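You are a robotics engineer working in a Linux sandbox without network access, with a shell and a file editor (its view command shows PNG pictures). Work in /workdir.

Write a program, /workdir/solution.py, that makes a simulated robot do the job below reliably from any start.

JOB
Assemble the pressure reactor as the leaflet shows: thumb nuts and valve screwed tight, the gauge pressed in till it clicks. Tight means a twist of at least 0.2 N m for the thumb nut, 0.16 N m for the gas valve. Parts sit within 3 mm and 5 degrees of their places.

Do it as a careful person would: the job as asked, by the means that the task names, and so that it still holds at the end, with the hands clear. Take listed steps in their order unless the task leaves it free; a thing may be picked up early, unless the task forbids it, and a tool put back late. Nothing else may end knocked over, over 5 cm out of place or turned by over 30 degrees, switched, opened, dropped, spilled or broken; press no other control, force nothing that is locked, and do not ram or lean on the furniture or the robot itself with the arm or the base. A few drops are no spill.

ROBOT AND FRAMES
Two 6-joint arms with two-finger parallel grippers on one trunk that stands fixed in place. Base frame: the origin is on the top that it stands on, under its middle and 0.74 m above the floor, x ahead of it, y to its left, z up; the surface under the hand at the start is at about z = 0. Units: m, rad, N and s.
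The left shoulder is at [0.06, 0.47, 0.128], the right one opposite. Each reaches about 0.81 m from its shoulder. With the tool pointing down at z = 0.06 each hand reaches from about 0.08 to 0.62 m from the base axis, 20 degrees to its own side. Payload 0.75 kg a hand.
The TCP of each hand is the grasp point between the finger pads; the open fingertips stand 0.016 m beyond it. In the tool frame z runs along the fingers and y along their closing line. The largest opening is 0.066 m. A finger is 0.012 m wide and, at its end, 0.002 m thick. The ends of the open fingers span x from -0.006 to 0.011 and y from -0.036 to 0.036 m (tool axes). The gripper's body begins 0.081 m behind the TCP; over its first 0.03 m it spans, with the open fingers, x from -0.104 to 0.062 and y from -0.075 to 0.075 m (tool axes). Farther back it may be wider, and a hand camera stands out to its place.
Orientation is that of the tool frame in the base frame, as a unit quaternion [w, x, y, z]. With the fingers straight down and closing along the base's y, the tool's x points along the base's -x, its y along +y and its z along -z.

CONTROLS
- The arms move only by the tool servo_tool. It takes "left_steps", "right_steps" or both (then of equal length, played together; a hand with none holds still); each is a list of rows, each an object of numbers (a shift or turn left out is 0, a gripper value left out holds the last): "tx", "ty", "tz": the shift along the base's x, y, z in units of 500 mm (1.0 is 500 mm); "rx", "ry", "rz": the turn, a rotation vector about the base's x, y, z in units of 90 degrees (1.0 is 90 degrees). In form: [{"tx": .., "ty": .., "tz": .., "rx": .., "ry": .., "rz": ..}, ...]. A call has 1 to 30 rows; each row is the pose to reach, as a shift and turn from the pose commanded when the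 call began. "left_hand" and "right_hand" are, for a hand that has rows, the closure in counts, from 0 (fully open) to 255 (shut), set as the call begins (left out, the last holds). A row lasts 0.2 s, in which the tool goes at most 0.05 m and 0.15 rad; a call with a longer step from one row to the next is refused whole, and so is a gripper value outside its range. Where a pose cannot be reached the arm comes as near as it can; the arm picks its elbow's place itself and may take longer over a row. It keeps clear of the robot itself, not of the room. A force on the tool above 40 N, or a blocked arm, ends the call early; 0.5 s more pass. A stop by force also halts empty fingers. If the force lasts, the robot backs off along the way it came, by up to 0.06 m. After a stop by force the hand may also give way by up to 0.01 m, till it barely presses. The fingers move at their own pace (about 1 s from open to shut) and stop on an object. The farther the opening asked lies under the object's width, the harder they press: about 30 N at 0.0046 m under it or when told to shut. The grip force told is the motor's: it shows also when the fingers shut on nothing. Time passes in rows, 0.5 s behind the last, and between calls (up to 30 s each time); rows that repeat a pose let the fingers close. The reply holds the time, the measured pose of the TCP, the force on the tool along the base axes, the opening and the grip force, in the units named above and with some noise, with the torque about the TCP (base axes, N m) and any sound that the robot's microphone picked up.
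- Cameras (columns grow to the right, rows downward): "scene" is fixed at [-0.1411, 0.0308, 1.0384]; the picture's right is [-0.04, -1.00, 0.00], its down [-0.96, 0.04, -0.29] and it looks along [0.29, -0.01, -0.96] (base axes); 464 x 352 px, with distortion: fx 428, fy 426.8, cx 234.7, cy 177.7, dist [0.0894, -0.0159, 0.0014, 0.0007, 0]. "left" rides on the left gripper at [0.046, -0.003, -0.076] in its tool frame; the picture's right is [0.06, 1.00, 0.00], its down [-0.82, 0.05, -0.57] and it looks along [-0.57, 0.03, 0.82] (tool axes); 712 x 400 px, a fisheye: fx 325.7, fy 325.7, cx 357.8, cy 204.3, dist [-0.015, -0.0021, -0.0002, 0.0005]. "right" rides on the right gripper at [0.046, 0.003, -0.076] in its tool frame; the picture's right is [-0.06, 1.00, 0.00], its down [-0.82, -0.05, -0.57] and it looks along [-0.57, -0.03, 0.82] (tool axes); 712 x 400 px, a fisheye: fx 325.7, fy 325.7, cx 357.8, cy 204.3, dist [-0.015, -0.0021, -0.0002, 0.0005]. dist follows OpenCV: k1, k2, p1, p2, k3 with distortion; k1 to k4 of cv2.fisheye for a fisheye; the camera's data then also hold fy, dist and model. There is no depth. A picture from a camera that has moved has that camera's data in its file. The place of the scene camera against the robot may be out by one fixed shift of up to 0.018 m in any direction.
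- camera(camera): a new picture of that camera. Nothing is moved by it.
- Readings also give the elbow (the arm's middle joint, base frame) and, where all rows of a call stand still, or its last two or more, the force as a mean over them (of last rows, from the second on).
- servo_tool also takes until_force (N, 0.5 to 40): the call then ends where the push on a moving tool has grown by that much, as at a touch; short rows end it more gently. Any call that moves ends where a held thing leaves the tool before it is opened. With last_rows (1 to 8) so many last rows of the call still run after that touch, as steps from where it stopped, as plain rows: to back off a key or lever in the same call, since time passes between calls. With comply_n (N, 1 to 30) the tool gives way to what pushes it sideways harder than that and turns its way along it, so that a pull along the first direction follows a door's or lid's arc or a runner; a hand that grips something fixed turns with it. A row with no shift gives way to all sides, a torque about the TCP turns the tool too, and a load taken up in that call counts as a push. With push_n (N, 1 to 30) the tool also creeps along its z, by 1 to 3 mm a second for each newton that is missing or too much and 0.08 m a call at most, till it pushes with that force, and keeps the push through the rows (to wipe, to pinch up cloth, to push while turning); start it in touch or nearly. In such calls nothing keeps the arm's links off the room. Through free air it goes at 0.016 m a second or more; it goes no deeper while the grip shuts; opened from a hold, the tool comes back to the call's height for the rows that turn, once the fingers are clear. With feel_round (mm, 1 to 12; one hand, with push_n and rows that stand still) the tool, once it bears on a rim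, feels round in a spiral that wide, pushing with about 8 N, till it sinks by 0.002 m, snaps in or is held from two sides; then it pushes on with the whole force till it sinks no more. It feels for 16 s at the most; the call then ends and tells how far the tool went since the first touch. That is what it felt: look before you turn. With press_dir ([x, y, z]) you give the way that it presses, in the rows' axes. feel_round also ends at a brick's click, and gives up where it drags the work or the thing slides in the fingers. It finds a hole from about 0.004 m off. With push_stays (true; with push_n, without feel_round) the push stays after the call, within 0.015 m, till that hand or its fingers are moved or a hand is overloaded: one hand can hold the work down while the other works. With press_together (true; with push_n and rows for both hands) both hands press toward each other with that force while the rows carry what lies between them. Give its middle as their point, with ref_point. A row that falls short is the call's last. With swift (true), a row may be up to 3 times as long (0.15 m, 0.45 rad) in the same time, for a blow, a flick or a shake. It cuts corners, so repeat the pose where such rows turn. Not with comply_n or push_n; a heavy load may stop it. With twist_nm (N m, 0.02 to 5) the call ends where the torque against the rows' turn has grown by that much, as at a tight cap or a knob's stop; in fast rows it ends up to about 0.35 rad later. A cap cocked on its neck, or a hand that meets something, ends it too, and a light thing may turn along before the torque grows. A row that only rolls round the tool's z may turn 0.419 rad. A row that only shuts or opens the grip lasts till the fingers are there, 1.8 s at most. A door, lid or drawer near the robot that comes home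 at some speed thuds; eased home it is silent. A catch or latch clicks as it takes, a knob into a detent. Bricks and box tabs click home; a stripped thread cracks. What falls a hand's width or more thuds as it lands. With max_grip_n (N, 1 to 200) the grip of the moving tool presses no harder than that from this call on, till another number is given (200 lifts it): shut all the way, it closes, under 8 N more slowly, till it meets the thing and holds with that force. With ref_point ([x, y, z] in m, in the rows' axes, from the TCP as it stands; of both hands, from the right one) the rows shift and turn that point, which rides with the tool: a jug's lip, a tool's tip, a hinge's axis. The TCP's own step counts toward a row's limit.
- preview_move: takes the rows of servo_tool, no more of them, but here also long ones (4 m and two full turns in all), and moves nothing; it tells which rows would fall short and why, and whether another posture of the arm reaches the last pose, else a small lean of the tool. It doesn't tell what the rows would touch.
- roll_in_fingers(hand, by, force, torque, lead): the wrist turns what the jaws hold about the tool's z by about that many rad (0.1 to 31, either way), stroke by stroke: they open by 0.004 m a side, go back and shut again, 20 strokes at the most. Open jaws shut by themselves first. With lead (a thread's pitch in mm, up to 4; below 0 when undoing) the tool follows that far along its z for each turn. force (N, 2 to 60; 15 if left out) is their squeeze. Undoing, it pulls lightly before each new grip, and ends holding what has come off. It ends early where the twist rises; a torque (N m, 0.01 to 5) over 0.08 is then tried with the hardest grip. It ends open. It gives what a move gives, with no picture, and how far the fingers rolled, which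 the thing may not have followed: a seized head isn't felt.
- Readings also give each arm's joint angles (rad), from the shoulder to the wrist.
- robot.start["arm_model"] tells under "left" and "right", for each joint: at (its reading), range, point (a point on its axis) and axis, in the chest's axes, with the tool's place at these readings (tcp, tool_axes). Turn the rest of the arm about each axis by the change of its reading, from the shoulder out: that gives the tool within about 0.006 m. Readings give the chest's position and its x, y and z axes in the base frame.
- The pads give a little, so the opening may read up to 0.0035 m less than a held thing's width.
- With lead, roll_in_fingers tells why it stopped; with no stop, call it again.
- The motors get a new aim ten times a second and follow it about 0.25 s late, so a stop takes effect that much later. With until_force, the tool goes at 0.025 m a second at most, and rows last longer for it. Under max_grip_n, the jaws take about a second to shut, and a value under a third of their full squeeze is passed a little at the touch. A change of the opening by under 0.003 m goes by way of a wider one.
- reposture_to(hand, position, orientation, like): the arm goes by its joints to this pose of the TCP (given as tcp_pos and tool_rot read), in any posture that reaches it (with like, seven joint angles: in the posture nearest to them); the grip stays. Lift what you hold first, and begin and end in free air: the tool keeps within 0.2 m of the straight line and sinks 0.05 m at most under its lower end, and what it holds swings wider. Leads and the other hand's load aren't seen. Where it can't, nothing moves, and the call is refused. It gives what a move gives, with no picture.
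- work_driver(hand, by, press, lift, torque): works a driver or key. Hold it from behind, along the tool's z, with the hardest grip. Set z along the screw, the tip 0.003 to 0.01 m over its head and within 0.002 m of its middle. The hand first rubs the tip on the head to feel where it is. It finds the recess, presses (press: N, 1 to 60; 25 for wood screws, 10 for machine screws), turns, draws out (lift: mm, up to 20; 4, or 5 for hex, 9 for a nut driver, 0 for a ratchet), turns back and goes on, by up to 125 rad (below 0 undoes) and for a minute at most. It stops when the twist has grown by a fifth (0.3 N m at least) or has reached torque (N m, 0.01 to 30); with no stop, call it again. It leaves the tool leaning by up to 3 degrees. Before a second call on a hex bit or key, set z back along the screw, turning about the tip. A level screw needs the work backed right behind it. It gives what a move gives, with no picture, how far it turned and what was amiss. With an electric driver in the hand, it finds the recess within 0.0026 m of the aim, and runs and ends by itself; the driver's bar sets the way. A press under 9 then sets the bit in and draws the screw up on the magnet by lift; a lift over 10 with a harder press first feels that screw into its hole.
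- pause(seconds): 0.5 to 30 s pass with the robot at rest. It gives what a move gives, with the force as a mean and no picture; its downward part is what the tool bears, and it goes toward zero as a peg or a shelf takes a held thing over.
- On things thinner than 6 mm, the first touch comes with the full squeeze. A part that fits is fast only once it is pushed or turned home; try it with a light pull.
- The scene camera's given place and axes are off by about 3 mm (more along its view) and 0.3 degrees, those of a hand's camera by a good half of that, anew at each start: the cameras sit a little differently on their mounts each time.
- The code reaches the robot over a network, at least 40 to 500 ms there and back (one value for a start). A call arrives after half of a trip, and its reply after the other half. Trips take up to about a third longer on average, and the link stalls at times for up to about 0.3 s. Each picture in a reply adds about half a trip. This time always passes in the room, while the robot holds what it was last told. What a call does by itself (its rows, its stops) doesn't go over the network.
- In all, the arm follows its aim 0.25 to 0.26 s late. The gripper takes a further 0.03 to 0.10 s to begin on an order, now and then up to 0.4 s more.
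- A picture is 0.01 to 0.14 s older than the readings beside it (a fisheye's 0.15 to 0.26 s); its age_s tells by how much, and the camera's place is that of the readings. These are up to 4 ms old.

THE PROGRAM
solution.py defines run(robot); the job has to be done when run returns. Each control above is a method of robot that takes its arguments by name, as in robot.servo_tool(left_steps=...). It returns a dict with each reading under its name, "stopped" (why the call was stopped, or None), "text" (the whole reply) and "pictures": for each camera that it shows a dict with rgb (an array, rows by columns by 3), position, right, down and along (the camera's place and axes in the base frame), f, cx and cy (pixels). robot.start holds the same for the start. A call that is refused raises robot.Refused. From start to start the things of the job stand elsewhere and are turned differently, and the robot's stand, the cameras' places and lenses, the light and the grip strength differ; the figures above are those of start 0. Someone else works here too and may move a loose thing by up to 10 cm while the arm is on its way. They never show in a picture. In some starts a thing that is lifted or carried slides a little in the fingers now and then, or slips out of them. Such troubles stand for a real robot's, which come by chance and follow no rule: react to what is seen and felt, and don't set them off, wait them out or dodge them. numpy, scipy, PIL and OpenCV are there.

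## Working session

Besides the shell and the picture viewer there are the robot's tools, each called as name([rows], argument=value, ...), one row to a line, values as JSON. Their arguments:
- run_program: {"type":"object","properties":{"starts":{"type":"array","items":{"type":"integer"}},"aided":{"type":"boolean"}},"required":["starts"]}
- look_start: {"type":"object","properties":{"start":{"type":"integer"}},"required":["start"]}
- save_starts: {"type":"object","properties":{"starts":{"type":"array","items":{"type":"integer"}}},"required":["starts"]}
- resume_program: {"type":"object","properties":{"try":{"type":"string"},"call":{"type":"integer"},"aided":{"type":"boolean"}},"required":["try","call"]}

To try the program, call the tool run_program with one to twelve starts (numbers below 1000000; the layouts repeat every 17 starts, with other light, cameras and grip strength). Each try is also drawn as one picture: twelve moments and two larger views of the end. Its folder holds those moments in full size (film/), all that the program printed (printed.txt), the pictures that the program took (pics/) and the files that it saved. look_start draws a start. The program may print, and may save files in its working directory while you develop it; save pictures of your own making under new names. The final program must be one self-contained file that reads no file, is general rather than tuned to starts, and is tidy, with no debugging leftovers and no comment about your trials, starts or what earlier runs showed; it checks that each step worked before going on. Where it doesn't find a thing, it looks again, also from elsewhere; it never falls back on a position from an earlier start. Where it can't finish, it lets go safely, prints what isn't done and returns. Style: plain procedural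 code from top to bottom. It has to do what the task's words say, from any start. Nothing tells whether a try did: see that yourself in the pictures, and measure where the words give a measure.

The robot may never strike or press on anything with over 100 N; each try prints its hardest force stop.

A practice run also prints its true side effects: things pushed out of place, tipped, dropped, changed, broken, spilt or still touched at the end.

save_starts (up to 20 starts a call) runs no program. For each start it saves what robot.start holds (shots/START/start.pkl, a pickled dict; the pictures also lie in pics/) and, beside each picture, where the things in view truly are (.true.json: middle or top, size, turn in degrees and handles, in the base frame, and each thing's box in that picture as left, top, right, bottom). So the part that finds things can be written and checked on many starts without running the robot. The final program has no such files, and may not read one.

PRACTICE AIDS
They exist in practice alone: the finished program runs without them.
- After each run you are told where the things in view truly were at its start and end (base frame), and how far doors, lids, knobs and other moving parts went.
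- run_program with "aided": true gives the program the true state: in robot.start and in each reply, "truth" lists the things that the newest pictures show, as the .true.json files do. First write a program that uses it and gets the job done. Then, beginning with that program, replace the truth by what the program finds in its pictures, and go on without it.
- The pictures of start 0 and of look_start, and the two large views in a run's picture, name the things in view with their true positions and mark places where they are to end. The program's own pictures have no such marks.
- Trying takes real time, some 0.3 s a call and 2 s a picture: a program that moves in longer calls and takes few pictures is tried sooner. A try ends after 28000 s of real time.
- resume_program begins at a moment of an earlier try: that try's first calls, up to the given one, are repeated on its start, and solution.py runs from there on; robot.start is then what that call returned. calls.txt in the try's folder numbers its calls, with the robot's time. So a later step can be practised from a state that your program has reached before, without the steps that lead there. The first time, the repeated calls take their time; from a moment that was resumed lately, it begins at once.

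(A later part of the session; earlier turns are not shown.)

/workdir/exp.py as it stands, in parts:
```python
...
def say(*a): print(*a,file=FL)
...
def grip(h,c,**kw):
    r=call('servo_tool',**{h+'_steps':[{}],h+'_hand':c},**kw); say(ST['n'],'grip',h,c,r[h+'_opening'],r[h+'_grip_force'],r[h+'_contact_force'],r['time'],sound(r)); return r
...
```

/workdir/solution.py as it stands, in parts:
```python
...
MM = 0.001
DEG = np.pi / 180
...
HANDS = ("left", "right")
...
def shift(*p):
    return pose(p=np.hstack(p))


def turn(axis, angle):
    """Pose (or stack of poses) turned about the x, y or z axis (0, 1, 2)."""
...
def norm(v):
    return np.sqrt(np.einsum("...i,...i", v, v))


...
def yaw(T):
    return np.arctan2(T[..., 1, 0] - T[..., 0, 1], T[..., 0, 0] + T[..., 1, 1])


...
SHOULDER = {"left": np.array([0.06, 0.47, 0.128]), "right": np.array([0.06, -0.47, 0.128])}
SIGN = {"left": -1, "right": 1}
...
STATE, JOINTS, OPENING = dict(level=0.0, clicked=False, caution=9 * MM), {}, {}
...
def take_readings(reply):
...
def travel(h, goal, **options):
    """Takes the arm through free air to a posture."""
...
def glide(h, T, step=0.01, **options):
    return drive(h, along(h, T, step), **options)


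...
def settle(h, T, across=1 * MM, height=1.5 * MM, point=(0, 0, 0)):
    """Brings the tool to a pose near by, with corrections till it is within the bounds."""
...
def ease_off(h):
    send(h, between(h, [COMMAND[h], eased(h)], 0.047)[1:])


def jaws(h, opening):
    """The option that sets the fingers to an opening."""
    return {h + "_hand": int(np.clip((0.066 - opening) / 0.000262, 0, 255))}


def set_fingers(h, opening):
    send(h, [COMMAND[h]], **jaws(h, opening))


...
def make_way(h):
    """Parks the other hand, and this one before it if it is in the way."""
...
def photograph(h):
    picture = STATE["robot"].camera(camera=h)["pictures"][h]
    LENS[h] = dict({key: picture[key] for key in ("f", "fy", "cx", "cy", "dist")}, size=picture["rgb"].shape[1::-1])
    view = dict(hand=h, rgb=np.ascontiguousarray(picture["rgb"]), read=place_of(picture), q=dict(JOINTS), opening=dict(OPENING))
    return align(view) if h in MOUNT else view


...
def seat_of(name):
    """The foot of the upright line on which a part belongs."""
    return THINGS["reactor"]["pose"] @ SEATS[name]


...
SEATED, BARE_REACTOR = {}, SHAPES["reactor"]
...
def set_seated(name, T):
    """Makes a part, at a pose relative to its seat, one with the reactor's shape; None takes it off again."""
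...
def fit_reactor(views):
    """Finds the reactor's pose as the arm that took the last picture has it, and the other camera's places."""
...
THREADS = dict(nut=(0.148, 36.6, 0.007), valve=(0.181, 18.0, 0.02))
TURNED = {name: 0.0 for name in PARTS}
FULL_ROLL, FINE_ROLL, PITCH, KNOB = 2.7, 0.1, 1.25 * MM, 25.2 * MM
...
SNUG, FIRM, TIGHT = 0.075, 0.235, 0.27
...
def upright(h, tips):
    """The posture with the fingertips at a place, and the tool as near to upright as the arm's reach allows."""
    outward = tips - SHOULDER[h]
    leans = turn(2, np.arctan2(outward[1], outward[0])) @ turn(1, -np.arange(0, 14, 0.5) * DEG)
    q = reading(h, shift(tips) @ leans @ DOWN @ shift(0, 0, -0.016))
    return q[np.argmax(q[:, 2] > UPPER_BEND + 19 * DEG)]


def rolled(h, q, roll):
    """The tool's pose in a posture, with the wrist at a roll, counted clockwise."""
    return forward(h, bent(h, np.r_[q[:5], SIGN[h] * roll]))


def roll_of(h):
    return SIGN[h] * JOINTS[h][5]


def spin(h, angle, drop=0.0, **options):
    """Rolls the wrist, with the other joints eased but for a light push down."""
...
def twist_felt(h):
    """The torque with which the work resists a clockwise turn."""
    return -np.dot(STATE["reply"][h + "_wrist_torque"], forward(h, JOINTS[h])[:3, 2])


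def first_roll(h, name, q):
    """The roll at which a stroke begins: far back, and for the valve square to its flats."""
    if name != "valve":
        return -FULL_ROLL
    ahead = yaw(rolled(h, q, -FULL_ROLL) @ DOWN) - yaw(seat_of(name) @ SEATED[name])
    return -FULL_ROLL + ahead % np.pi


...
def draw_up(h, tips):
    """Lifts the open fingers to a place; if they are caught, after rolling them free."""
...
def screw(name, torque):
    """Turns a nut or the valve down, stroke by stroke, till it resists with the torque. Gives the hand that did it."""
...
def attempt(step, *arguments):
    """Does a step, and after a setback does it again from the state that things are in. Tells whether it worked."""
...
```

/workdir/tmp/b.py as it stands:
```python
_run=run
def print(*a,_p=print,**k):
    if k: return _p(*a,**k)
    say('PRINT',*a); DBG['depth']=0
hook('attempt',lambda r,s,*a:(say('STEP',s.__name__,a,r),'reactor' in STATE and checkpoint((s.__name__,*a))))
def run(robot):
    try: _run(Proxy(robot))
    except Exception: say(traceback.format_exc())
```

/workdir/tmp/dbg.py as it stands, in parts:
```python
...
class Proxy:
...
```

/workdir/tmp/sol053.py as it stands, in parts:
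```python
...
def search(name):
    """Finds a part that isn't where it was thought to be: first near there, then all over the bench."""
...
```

View /workdir/tmp/m_inner.png

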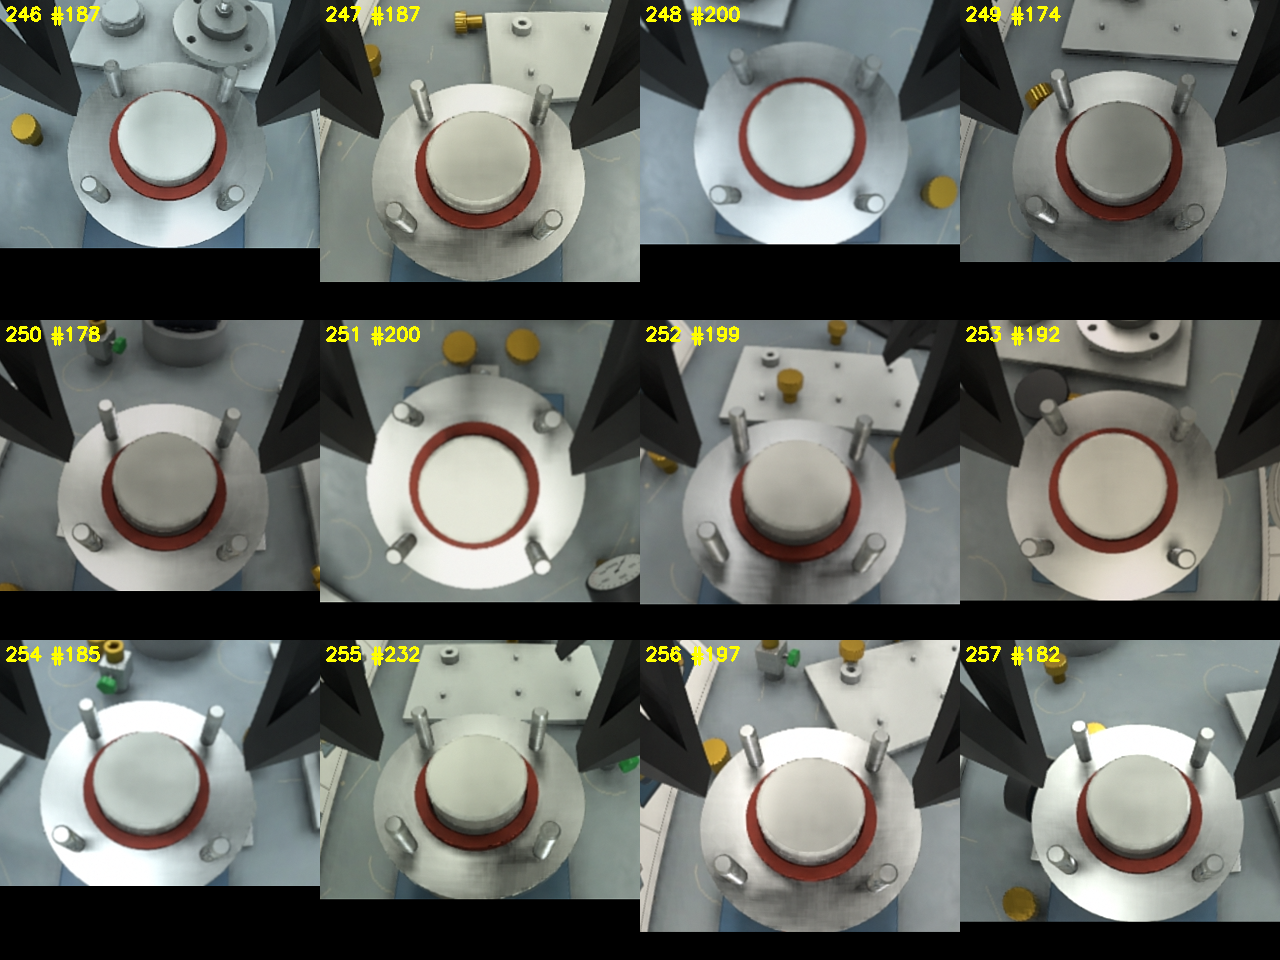

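View /workdir/tmp/m_end.png

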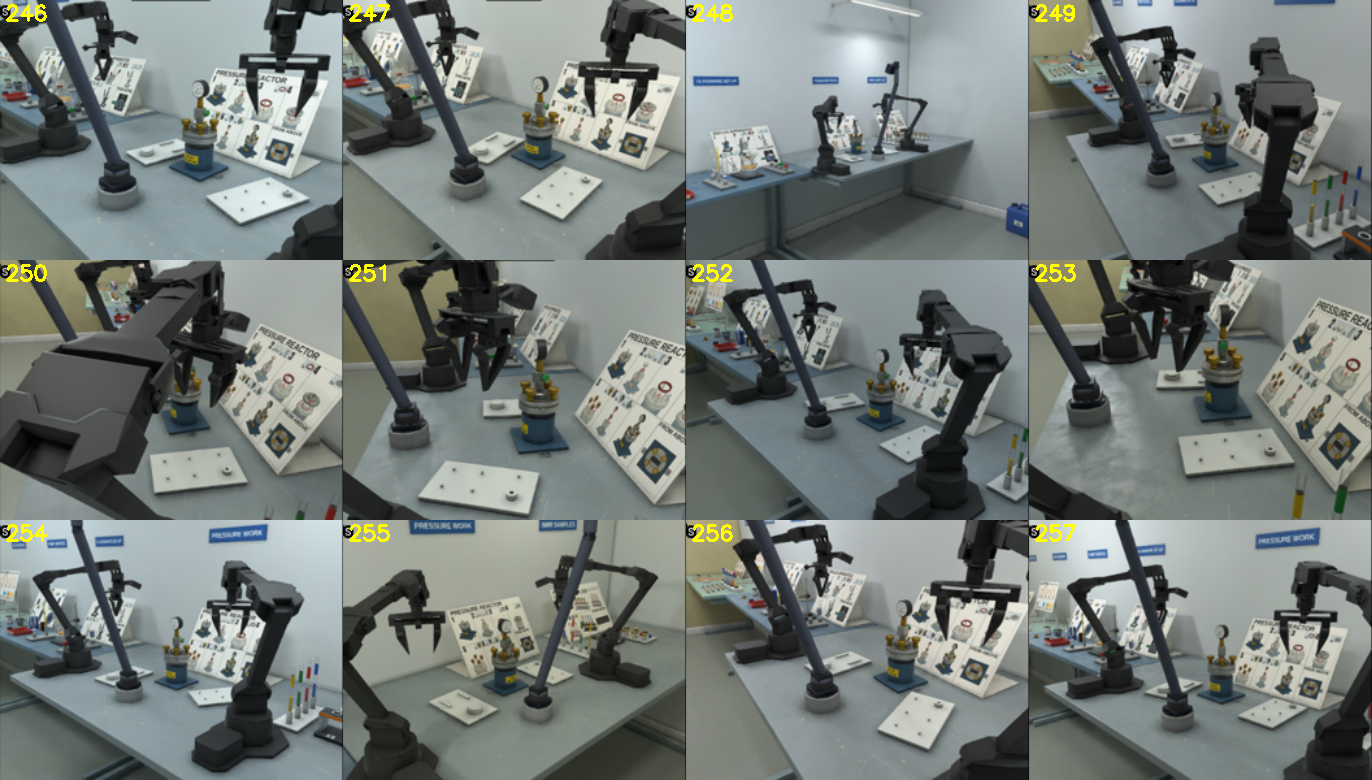

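View /workdir/runs/053_start248/film.png

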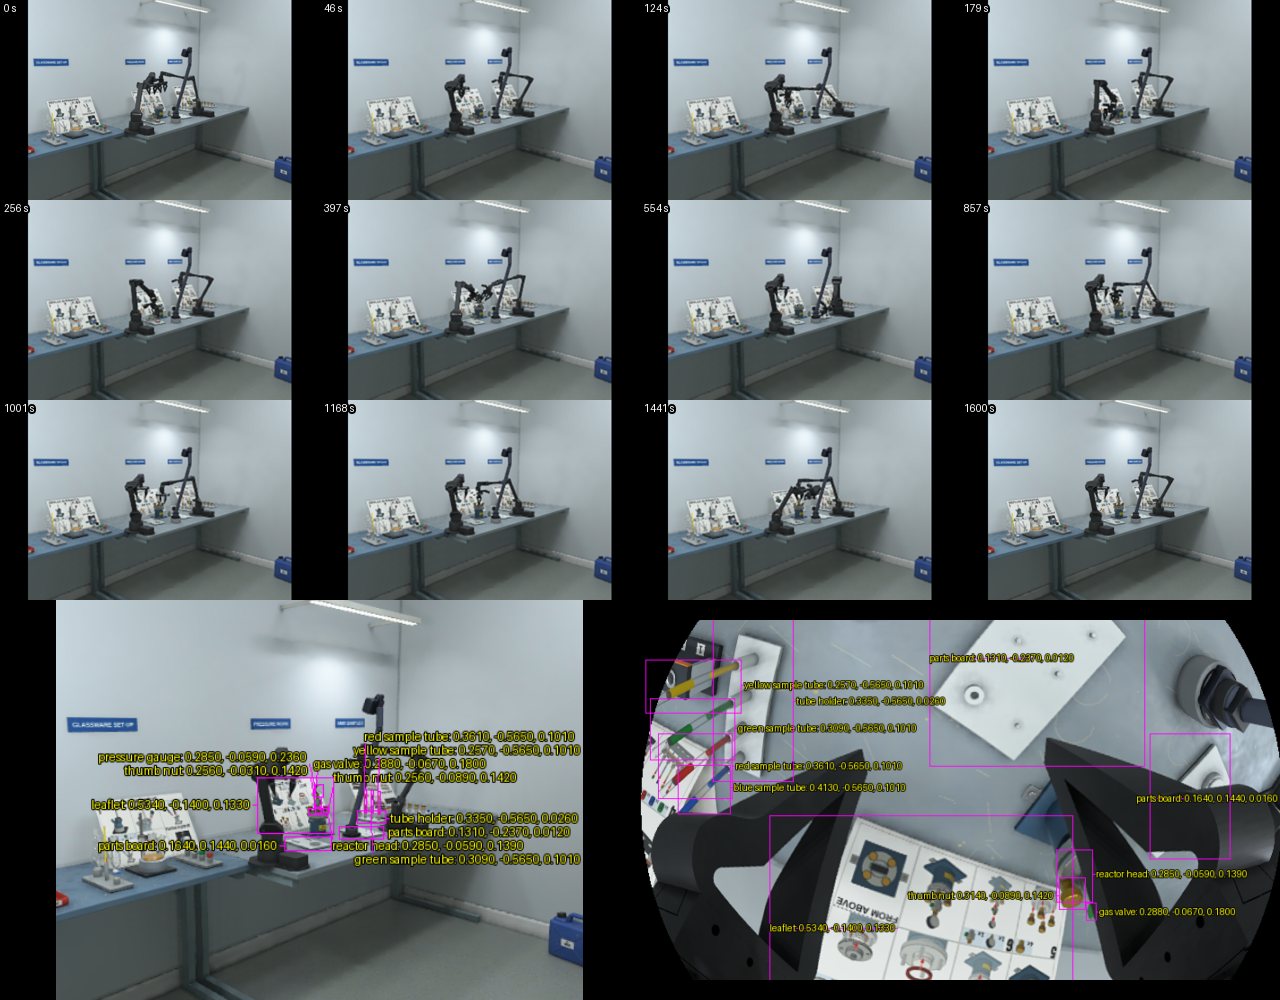

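```bash
cd /workdir && cmp solution.py tmp/sol053.py && cp -r src src_bak_053; cat > tmp/t65.py <<'E'
import re,glob,numpy as np
for f in sorted(glob.glob('runs/04[45]*/log.txt')+glob.glob('runs/05[02]*/log.txt')):
    L=open(f).read().split('\n'); I=[re.search(r'INSPECT valve \[(.*?)\].*?yaw (\S+) TRUE.*yaw (\S+) tilt \S+ z \[(\S+),',l) for l in L]; I=[m for m in I if m]
    S=[re.search(r'spin ([\d.]+) felt (\S+) .*turned (\S+) .*TRUE valve .*? yaw (\S+)',l) for l in L]; S=[m for m in S if m]
    P=[l for l in L if 'PLAN valve' in l]
    if len(I)>1: print(f[5:17],' '.join(P[-1].split()[5:12]),'| start',I[0][2],I[0][3],I[0][4],'end',I[-1][2],I[-1][3],'turned',S[-1][3],'|',' '.join('%.0f:%.0f'%((float(I[0][3])-float(m[4])+180)%360-180,100*float(m[2])) for m in S[-6:]))
E
python3 tmp/t65.py; python3 - <<'E'
import cv2,glob
f=sorted(glob.glob('/workdir/runs/053_start251/film/*'))[-1]; im=cv2.imread(f); print(im.shape)
a=cv2.imread('/workdir/runs/051_start228/pics/833_right.png')[::-1,::-1][0:150,180:350]
h,w=im.shape[:2]; b=im[int(.3*h):int(.9*h),int(.6*w):]
import numpy as np
cv2.imwrite('/workdir/tmp/m.png',np.hstack([cv2.resize(x,(int(x.shape[1]*600/x.shape[0]),600),interpolation=cv2.INTER_CUBIC) for x in (a,b)]))
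E
```

```text
044_start177 right w 25.2 open 41.2 slant 0 | start -75.8 -75.0 0.155 end -73.1 -73.0 turned 18.7 | -30:7 -24:8 -19:15 -13:20 -8:27 -2:32
044_start178 right w 25.2 open 41.2 slant 12 | start -75.5 -75.0 0.155 end -90.0 -89.0 turned 19.0 | -13:6 -8:10 -2:20 3:23 9:26 14:36
044_start179 right w 18.0 open 34.0 slant 60 | start -71.4 -71.0 0.155 end -63.4 -63.0 turned 18.6 | -36:7 -30:4 -25:7 -20:16 -14:17 -8:29
044_start180 right w 25.2 open 41.2 slant 12 | start -74.2 -74.0 0.155 end -70.6 -70.0 turned 18.7 | -31:7 -25:9 -20:16 -14:21 -9:24 -4:32
044_start181 right w 25.2 open 41.2 slant 12 | start -90.3 -90.0 0.155 end -80.7 -81.0 turned 18.6 | -36:6 -31:6 -25:12 -20:14 -15:23 -9:28
044_start183 right w 25.2 open 41.2 slant 12 | start -73.4 -75.0 0.155 end -87.4 -87.0 turned 19.0 | -15:12 -10:7 -4:15 1:22 6:26 12:29
044_start188 right w 18.0 open 34.0 slant 72 | start -135.0 -135.0 0.155 end -124.5 -125.0 turned 18.6 | -38:6 -32:7 -27:8 -22:12 -16:19 -10:29
044_start190 right w 25.2 open 41.2 slant 12 | start -29.9 -29.0 0.155 end -39.0 -38.0 turned 18.9 | -18:4 -13:1 -7:8 -2:17 4:26 9:30
044_start191 left w 18.0 open 34.0 slant 24 | start -89.8 -90.0 0.155 end -81.0 -81.0 turned 18.6 | -36:6 -30:3 -25:10 -19:17 -14:21 -9:27
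044_start192 right w 18.0 open 34.0 slant 24 | start 179.2 180.0 0.155 end 170.3 171.0 turned 18.9 | -19:7 -13:9 -7:14 -2:20 3:23 9:32
045_start164 right w 25.2 open 41.2 slant 12 | start 45.7 46.0 0.155 end 37.7 39.0 turned 18.9 | -19:4 -14:7 -8:11 -3:15 2:25 7:31
045_start181 right w 25.2 open 41.2 slant 12 | start 45.7 46.0 0.155 end 37.2 38.0 turned 18.9 | -19:5 -13:4 -8:15 -2:16 3:24 8:28
045_start182 right w 25.2 open 41.2 slant 12 | start 0.2 1.0 0.155 end -8.7 -8.0 turned 18.9 | -19:6 -13:4 -7:12 -2:16 4:23 9:31
045_start183 right w 25.2 open 41.2 slant 12 | start 0.7 1.0 0.155 end -7.4 -7.0 turned 18.9 | -19:3 -14:3 -8:12 -3:17 3:25 8:27
050_start212 right w 25.2 open 41.2 slant 12 | start -76.3 -76.0 0.155 end -84.8 -84.0 turned 18.9 | -19:7 -13:5 -8:12 -2:17 3:22 8:30
050_start213 right w 25.2 open 41.2 slant 36 | start -74.3 -74.0 0.155 end -82.8 -82.0 turned 18.9 | -19:5 -13:1 -8:10 -2:15 3:23 8:29
050_start214 right w 25.2 open 41.2 slant 12 | start -74.8 -74.0 0.155 end -66.4 -66.0 turned 18.6 | -36:-0 -30:5 -24:6 -19:13 -14:17 -8:29
050_start215 right w 25.2 open 41.2 slant 12 | start 45.7 47.0 0.155 end 37.0 38.0 turned 18.9 | -18:6 -13:5 -7:10 -1:17 4:27 9:35
050_start216 right w 25.2 open 41.2 slant 12 | start 0.6 0.0 0.155 end 8.5 9.0 turned 18.6 | -37:7 -31:7 -25:6 -20:15 -14:23 -9:28
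050_start217 right w 25.2 open 41.2 slant 12 | start -74.9 -75.0 0.155 end -84.0 -84.0 turned 18.9 | -19:4 -13:2 -8:10 -2:21 3:24 8:32
050_start218 right w 18.0 open 34.0 slant 0 | start -75.8 -76.0 0.155 end -84.2 -84.0 turned 18.9 | -20:2 -14:4 -9:10 -3:16 2:18 8:34
050_start219 right w 25.2 open 41.2 slant 12 | start 28.8 30.0 0.155 end 19.9 20.0 turned 18.9 | -18:6 -12:8 -7:10 -1:20 4:26 10:32
050_start220 right w 18.0 open 34.0 slant 12 | start -76.5 -76.0 0.155 end -85.6 -85.0 turned 18.9 | -19:5 -13:1 -8:12 -2:15 3:22 9:32
050_start221 right w 25.2 open 41.2 slant 12 | start -28.5 -28.0 0.155 end -37.3 -37.0 turned 18.9 | -19:5 -13:7 -8:19 -2:18 3:27 9:34
050_start222 right w 25.2 open 41.2 slant 12 | start 15.2 16.0 0.155 end 6.8 8.0 turned 18.9 | -19:7 -14:4 -8:9 -2:19 3:23 8:30
050_start223 right w 25.2 open 41.2 slant 24 | start 62.0 61.0 0.155 end 48.5 49.0 turned 19.0 | -16:5 -10:10 -4:18 1:20 6:22 12:28
052_start218 right w 25.2 open 41.2 slant 0 | start -75.9 -75.0 0.155 end -68.3 -68.0 turned 18.6 | -35:6 -30:8 -24:9 -19:13 -13:21 -7:29
052_start228 right w 25.2 open 41.2 slant 0 | start -75.0 -74.0 0.155 end -66.9 -66.0 turned 18.6 | -35:3 -29:4 -24:7 -19:14 -13:20 -8:29
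052_start236 right w 25.2 open 41.2 slant 12 | start -74.0 -74.0 0.155 end -87.8 -87.0 turned 19.0 | -14:7 -8:10 -3:17 3:24 8:24 13:33
052_start237 right w 18.0 open 34.0 slant 12 | start -76.5 -77.0 0.155 end -68.2 -68.0 turned 18.6 | -37:4 -31:8 -26:10 -20:19 -15:22 -9:28
052_start238 right w 25.2 open 41.2 slant 0 | start -73.0 -72.0 0.155 end -64.8 -64.0 turned 18.6 | -36:9 -30:12 -25:12 -19:23 -14:26 -8:36
052_start239 right w 25.2 open 41.2 slant 12 | start -90.7 -90.0 0.155 end -96.5 -95.0 turned 18.8 | -19:3 -13:7 -8:7 -2:18 1:24 5:29
052_start240 right w 25.2 open 41.2 slant 24 | start 60.3 61.0 0.155 end 51.9 52.0 turned 18.9 | -19:4 -13:2 -7:10 -2:11 3:22 9:30
052_start241 right w 18.0 open 34.0 slant 72 | start -73.6 -75.0 0.155 end -82.8 -82.0 turned 18.9 | -20:6 -15:3 -9:9 -4:14 2:23 7:29
052_start242 left w 18.0 open 34.0 slant 24 | start -89.9 -90.0 0.155 end -98.3 -98.0 turned 18.9 | -20:5 -14:3 -8:10 -2:19 3:26 8:31
052_start243 right w 18.0 open 34.0 slant 24 | start 1.9 1.0 0.155 end -6.7 -6.0 turned 18.9 | -20:12 -15:10 -9:12 -4:18 2:24 7:29
052_start244 right w 18.0 open 34.0 slant 12 | start -74.2 -74.0 0.155 end -66.0 -65.0 turned 18.6 | -36:4 -30:4 -25:10 -19:19 -14:22 -9:27
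052_start245 right w 25.2 open 41.2 slant 0 | start -74.6 -74.0 0.155 end -83.2 -82.0 turned 18.9 | -19:0 -13:6 -8:11 -2:16 3:21 8:31
(400, 640, 3)
```

View /workdir/tmp/m.png

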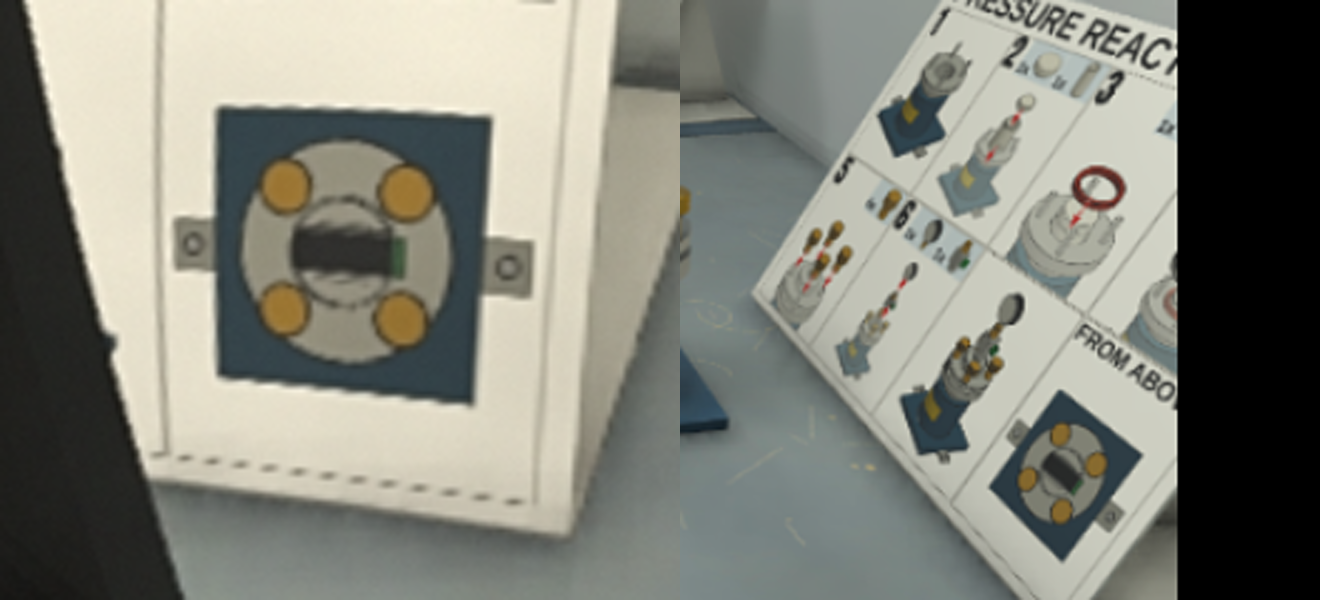

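```bash
cd /workdir && cat > tmp/t66.py <<'E'
import re,glob,numpy as np
O=[]
for f in sorted(glob.glob('runs/04[245]*/log.txt')+glob.glob('runs/05[02]*/log.txt')):
    L=open(f).read().split('\n'); I=[(i,re.search(r'INSPECT valve \[(.*?)\] tilt (\S+) yaw (\S+) TRUE.*yaw (\S+) tilt (\S+) z \[(\S+),',l)) for i,l in enumerate(L)]; I=[m for m in I if m[1]]
    if len(I)<2: continue
    d=(float(I[0][1][4])-float(I[-1][1][4])+180)%360-180; k=I[0][0]
    N=[re.search(r'nudge seat \[(.*?)\] tilt \S+ \[(.*?)\] TRUE valve .*tilt (\S+)',l) for l in L[:k]]; N=[m for m in N if m][-3:]
    S=[re.search(r'spin ([\d.]+) felt (\S+) .*turned (\S+) \[(.*?)\] \[(.*?)\].*TRUE valve .*? yaw (\S+) tilt (\S+) z \[(.*?)\]',l) for l in L]; S=[m for m in S if m][:2]
    O.append((d,f[5:17],'seen z',I[0][1][1].split()[2],'tilt',I[0][1][5],'| nudge fz',*[m[2].split()[2]+'/t'+m[3] for m in N],'| spin',*['%s felt %s fz %s dy %.0f t%s;'%(m[1],m[2],m[5].split()[2],(float(I[0][1][4])-float(m[6]))%360,m[7]) for m in S]))
for o in sorted(O): print(*o)
E
python3 tmp/t66.py
```

```text
-10.0 044_start188 seen z 154.3 tilt 0 | nudge fz 1.9/t0 4.0/t0 6.2/t0 | spin 0.10 felt 0.056 fz 3.2 dy 5 t0; 2.28 felt 0.027 fz 0.2 dy 136 t0;
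-9.0 044_start181 seen z 154.2 tilt 0 | nudge fz 0.4/t1 1.3/t1 2.7/t0 | spin 0.10 felt 0.068 fz 0.2 dy 5 t0; 2.21 felt 0.039 fz -1.0 dy 132 t0;
-9.0 044_start191 seen z 154.2 tilt 0 | nudge fz 7.9/t0 9.3/t0 11.5/t0 | spin 0.10 felt 0.040 fz 8.8 dy 5 t0; 5.26 felt 0.049 fz 0.1 dy 306 t0;
-9.0 050_start216 seen z 154.3 tilt 0 | nudge fz -0.1/t0 6.4/t0 7.8/t0 | spin 0.10 felt 0.078 fz 0.7 dy 5 t0; 4.50 felt 0.004 fz 0.1 dy 262 t0;
-9.0 052_start237 seen z 154.4 tilt 0 | nudge fz 16.5/t0 10.2/t0 10.0/t0 | spin 0.10 felt 0.018 fz 8.9 dy 5 t0; 3.31 felt 0.018 fz -1.0 dy 194 t0;
-9.0 052_start244 seen z 154.3 tilt 0 | nudge fz 8.7/t0 10.2/t0 14.8/t0 | spin 0.10 felt 0.043 fz 9.4 dy 5 t0; 3.37 felt 0.011 fz 1.1 dy 198 t0;
-8.0 042_start160 seen z 154.2 tilt 0 | nudge fz -1.0/t1 0.1/t1 8.4/t0 | spin 0.10 felt 0.054 fz 5.6 dy 6 t0; 3.38 felt 0.043 fz -0.2 dy 200 t0;
-8.0 042_start167 seen z 154.1 tilt 0 | nudge fz 10.1/t0 9.9/t0 15.4/t0 | spin 0.10 felt 0.023 fz 6.6 dy 6 t0; 3.27 felt 0.051 fz 6.4 dy 193 t0;
-8.0 042_start170 seen z 154.2 tilt 0 | nudge fz 6.4/t0 12.3/t0 16.4/t0 | spin 0.10 felt 0.042 fz 8.2 dy 6 t0; 3.18 felt 0.097 fz 4.8 dy 188 t0;
-8.0 044_start179 seen z 154.1 tilt 0 | nudge fz 2.0/t2 -0.1/t2 5.8/t0 | spin 0.10 felt 0.077 fz 4.8 dy 5 t0; 3.40 felt 0.033 fz 5.8 dy 199 t0;
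-8.0 050_start214 seen z 154.4 tilt 0 | nudge fz 2.4/t0 3.6/t0 6.4/t0 | spin 0.10 felt 0.070 fz 7.3 dy 6 t0; 3.30 felt 0.073 fz -0.4 dy 195 t0;
-8.0 052_start228 seen z 154.3 tilt 0 | nudge fz 0.2/t1 -0.4/t1 2.4/t0 | spin 0.10 felt 0.071 fz 2.1 dy 6 t0; 3.38 felt 0.033 fz -0.6 dy 199 t0;
-8.0 052_start238 seen z 154.2 tilt 0 | nudge fz 8.0/t0 9.1/t0 9.5/t0 | spin 0.10 felt 0.082 fz 5.3 dy 6 t0; 3.21 felt 0.069 fz 3.7 dy 190 t0;
-7.0 052_start218 seen z 154.2 tilt 0 | nudge fz 0.1/t1 0.7/t1 6.0/t0 | spin 0.10 felt 0.036 fz 8.8 dy 6 t0; 3.27 felt 0.057 fz 1.7 dy 193 t0;
-4.0 042_start165 seen z 154.2 tilt 0 | nudge fz 0.7/t1 -0.1/t1 0.5/t1 | spin 0.10 felt 0.084 fz 4.3 dy 5 t0; 4.49 felt 0.057 fz 1.0 dy 262 t0;
-4.0 042_start168 seen z 154.3 tilt 0 | nudge fz 0.2/t1 1.5/t0 9.6/t0 | spin 0.10 felt 0.053 fz 9.3 dy 5 t0; 3.35 felt 0.035 fz 9.3 dy 197 t0;
-4.0 042_start176 seen z 154.1 tilt 0 | nudge fz 8.2/t0 8.6/t0 9.4/t0 | spin 0.10 felt 0.010 fz 6.2 dy 5 t0; 3.36 felt 0.019 fz 7.9 dy 197 t0;
-4.0 044_start180 seen z 154.3 tilt 0 | nudge fz 1.6/t1 0.0/t1 1.2/t0 | spin 0.10 felt 0.017 fz 1.0 dy 6 t0; 3.30 felt 0.058 fz 4.1 dy 194 t0;
-3.0 042_start166 seen z 154.4 tilt 0 | nudge fz 2.1/t0 0.1/t0 10.9/t0 | spin 0.10 felt -0.005 fz 0.6 dy 7 t0; 3.43 felt 0.016 fz -0.4 dy 203 t0;
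-3.0 042_start172 seen z 154.5 tilt 0 | nudge fz 7.8/t0 6.9/t0 9.4/t0 | spin 0.10 felt 0.037 fz 0.7 dy 6 t0; 4.70 felt -0.005 fz 0.0 dy 275 t0;
-2.0 044_start177 seen z 154.2 tilt 0 | nudge fz 6.6/t0 7.2/t0 9.2/t0 | spin 0.10 felt 0.045 fz 6.2 dy 7 t0; 3.36 felt 0.042 fz 0.1 dy 198 t0;
5.0 052_start239 seen z 154.2 tilt 0 | nudge fz -1.1/t0 -0.2/t1 -0.8/t0 | spin 0.10 felt 0.008 fz 4.8 dy 6 t0; 3.06 felt 0.042 fz 3.6 dy 181 t0;
7.0 042_start169 seen z 154.3 tilt 0 | nudge fz 0.0/t1 0.2/t1 7.2/t0 | spin 0.10 felt 0.048 fz 4.5 dy 4 t0; 3.30 felt 0.055 fz -0.8 dy 193 t0;
7.0 045_start164 seen z 154.2 tilt 0 | nudge fz 2.2/t0 6.4/t0 -4.4/t0 | spin 0.10 felt 0.002 fz 2.2 dy 6 t1; 4.60 felt 0.063 fz 0.1 dy 268 t0;
7.0 052_start241 seen z 154.1 tilt 0 | nudge fz 3.0/t2 4.2/t1 4.7/t0 | spin 0.10 felt 0.058 fz 7.8 dy 5 t0; 3.49 felt 0.021 fz 7.6 dy 203 t0;
7.0 052_start243 seen z 154.3 tilt 0 | nudge fz 4.8/t0 7.7/t0 8.9/t0 | spin 0.10 felt 0.041 fz 8.8 dy 5 t0; 4.63 felt 0.045 fz 4.0 dy 269 t0;
8.0 045_start181 seen z 154.2 tilt 0 | nudge fz 2.2/t1 0.7/t2 5.1/t0 | spin 0.10 felt 0.039 fz 3.4 dy 5 t0; 4.60 felt 0.052 fz 6.4 dy 268 t0;
8.0 045_start183 seen z 154.1 tilt 0 | nudge fz -2.0/t2 2.4/t2 5.1/t0 | spin 0.10 felt 0.060 fz 2.5 dy 5 t0; 4.76 felt 0.015 fz -0.4 dy 278 t0;
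8.0 050_start212 seen z 154.2 tilt 0 | nudge fz 9.4/t0 9.8/t0 10.5/t0 | spin 0.10 felt 0.011 fz 4.9 dy 5 t0; 3.28 felt 0.070 fz 1.6 dy 193 t0;
8.0 050_start213 seen z 154.3 tilt 0 | nudge fz -0.1/t2 -1.0/t2 5.6/t0 | spin 0.10 felt 0.009 fz 3.0 dy 6 t0; 3.33 felt 0.025 fz 3.6 dy 196 t0;
8.0 050_start218 seen z 154.4 tilt 0 | nudge fz 8.6/t0 10.3/t0 12.3/t0 | spin 0.10 felt 0.062 fz 7.3 dy 5 t1; 3.27 felt 0.073 fz -0.2 dy 193 t0;
8.0 050_start222 seen z 154.2 tilt 0 | nudge fz 5.8/t0 2.8/t0 8.6/t0 | spin 0.10 felt 0.089 fz 8.3 dy 6 t0; 4.91 felt 0.058 fz 7.2 dy 287 t0;
8.0 052_start242 seen z 154. tilt 0 | nudge fz 9.6/t0 10.4/t0 11.6/t0 | spin 0.10 felt 0.054 fz 7.4 dy 5 t0; 5.25 felt 0.080 fz 5.5 dy 306 t0;
8.0 052_start245 seen z 154.3 tilt 0 | nudge fz 0.1/t1 -0.5/t1 7.1/t0 | spin 0.10 felt -0.014 fz 4.5 dy 6 t1; 3.39 felt -0.023 fz 0.0 dy 200 t0;
9.0 042_start161 seen z 154.4 tilt 0 | nudge fz 0.1/t2 -2.5/t2 6.0/t0 | spin 0.10 felt 0.060 fz 3.3 dy 6 t0; 3.29 felt 0.053 fz 6.1 dy 194 t0;
9.0 042_start163 seen z 154.4 tilt 0 | nudge fz 5.3/t0 9.6/t0 10.4/t0 | spin 0.10 felt 0.080 fz 7.9 dy 6 t1; 3.29 felt 0.068 fz 2.1 dy 194 t0;
9.0 044_start190 seen z 154.2 tilt 0 | nudge fz 0.8/t1 0.3/t1 6.6/t0 | spin 0.10 felt -0.003 fz 3.5 dy 6 t1; 4.25 felt 0.043 fz -0.2 dy 250 t0;
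9.0 044_start192 seen z 154.5 tilt 0 | nudge fz 9.6/t0 11.4/t0 12.5/t0 | spin 0.10 felt 0.058 fz 2.0 dy 6 t0; 4.58 felt 0.045 fz 0.4 dy 269 t0;
9.0 045_start182 seen z 154.3 tilt 0 | nudge fz 7.0/t2 0.1/t2 5.1/t0 | spin 0.10 felt 0.011 fz 0.9 dy 6 t0; 4.49 felt 0.086 fz 0.5 dy 263 t0;
9.0 050_start215 seen z 154.2 tilt 0 | nudge fz -0.3/t1 0.2/t0 4.5/t0 | spin 0.10 felt 0.075 fz 8.8 dy 6 t0; 4.60 felt 0.036 fz 2.1 dy 270 t0;
9.0 050_start217 seen z 154.4 tilt 0 | nudge fz -1.4/t1 0.0/t1 5.1/t0 | spin 0.10 felt 0.070 fz 4.4 dy 5 t0; 3.43 felt 0.028 fz 8.7 dy 202 t0;
9.0 050_start220 seen z 154.2 tilt 0 | nudge fz 5.4/t0 8.1/t0 9.6/t0 | spin 0.10 felt 0.019 fz 7.8 dy 5 t0; 3.31 felt 0.005 fz 2.8 dy 195 t0;
9.0 050_start221 seen z 154. tilt 0 | nudge fz -0.2/t1 -0.8/t1 5.0/t0 | spin 0.10 felt 0.042 fz 4.1 dy 5 t0; 3.99 felt 0.033 fz 6.2 dy 234 t0;
9.0 052_start240 seen z 154.4 tilt 0 | nudge fz -2.0/t1 0.8/t1 4.0/t0 | spin 0.10 felt 0.069 fz 6.2 dy 6 t0; 4.71 felt -0.015 fz -0.8 dy 276 t0;
10.0 050_start219 seen z 154.5 tilt 0 | nudge fz 9.6/t0 11.0/t0 11.2/t0 | spin 0.10 felt 0.022 fz 4.4 dy 6 t0; 5.14 felt 0.081 fz -0.9 dy 301 t0;
12.0 044_start183 seen z 154.4 tilt 0 | nudge fz 0.7/t1 0.1/t1 0.0/t1 | spin 0.10 felt 0.120 fz 8.5 dy 5 t0; 3.47 felt 0.011 fz 0.5 dy 202 t0;
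12.0 050_start223 seen z 154.4 tilt 0 | nudge fz 8.3/t0 8.1/t0 7.2/t0 | spin 0.10 felt 0.055 fz 5.2 dy 3 t0; 4.76 felt 0.015 fz 6.1 dy 275 t0;
13.0 052_start236 seen z 154.3 tilt 0 | nudge fz 0.2/t2 6.3/t0 10.9/t0 | spin 0.10 felt 0.069 fz 6.3 dy 5 t0; 3.35 felt 0.063 fz -1.5 dy 197 t0;
14.0 044_start178 seen z 154.2 tilt 0 | nudge fz 0.7/t1 1.1/t1 3.0/t0 | spin 0.10 felt 0.095 fz 9.1 dy 7 t1; 3.28 felt 0.049 fz 0.1 dy 194 t0;
```

```bash
cd /workdir && cat > tmp/x.py <<'E'
def true_yaw():
    T=[t for t in DBG['truth'] or [] if t['name']=='gas valve']; return (T[0]['yaw'],T[0]['foot_top_z'][0],T[0]['tilt']) if T else None
def at_valve(forward_most):
    name='valve'; height=THREADS[name][0]; tips=seat_of(name)[:3,3]+height*Z
    h=STATE['hand']=min(HANDS,key=lambda h:norm(SHOULDER[h]-tips)); make_way(h); q=upright(h,tips+.036*Z)
    def roll():
        r=first_roll(h,name,q); return r+np.pi*(forward_most and r+np.pi<FULL_ROLL)
    travel(h,np.r_[q[:5],SIGN[h]*roll()],**jaws(h,KNOB+16*MM)); fit_reactor([photograph(h)])
    return h,(seat_of(name)@shift(height*Z))[:3,3],roll
def turn_back(back,drop):
    name='valve'; DBG['name']=name; h,tips,roll=at_valve(True)
    while True:
        settle(h,rolled(h,upright(h,tips),roll_of(h)),1.2*MM,1.5*MM,.016*Z); grip(h,KNOB); b=roll_of(h)
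        spin(h,-min(back,b+FULL_ROLL),drop); gone=b-roll_of(h); back-=gone
        set_seated(name,shift(min(SEATED[name][2,3]+1.5*MM*gone/6.283,.154)*Z)@turn(2,yaw(SEATED[name])+gone))
        ease_off(h); set_fingers(h,KNOB+16*MM)
        if back<3*DEG: break
        glide(h,rolled(h,upright(h,tips+.02*Z),roll_of(h))); spin(h,roll()-roll_of(h))
    draw_up(h,tips+.036*Z); TURNED[name]=0
def exp(robot):
    STATE['robot']=robot; take_readings(robot.start)
    attempt(get_ready)
    for n in ('liner','lid','gasket','head','valve'):
        if not attempt(put_on,n): return
    say('EXP placed',true_yaw()); turn_back(45*DEG,3*MM); a=true_yaw(); screw('valve',TIGHT); say('EXP first',a,true_yaw(),TURNED['valve'])
    turn_back(TURNED['valve']+150*DEG,0); a=true_yaw(); screw('valve',TIGHT); say('EXP second',a,true_yaw(),TURNED['valve'])
    h,tips,_=at_valve(False); settle(h,rolled(h,upright(h,tips),roll_of(h)),1.2*MM,1.5*MM,.016*Z); grip(h,KNOB); o=[]
    for k in range(8):
        spin(h,.1,3*MM); o.append((round(twist_felt(h),2),true_yaw() and true_yaw()[0],'CRACK'*('crack' in STATE['reply']['text'])))
    say('EXP more',*['%.2f@%s%s'%x for x in o]); ease_off(h); set_fingers(h,KNOB+16*MM)
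def run(robot):
    try: exp(Proxy(robot))
    except Exception: say(traceback.format_exc())
E
cat src/*.py tmp/dbg.py tmp/b.py tmp/x.py > tmp/exp.py; echo "exec(compile(open('/workdir/tmp/exp.py').read(),'/workdir/tmp/exp.py','exec'))" > solution.py
```

```text
(no output)
```

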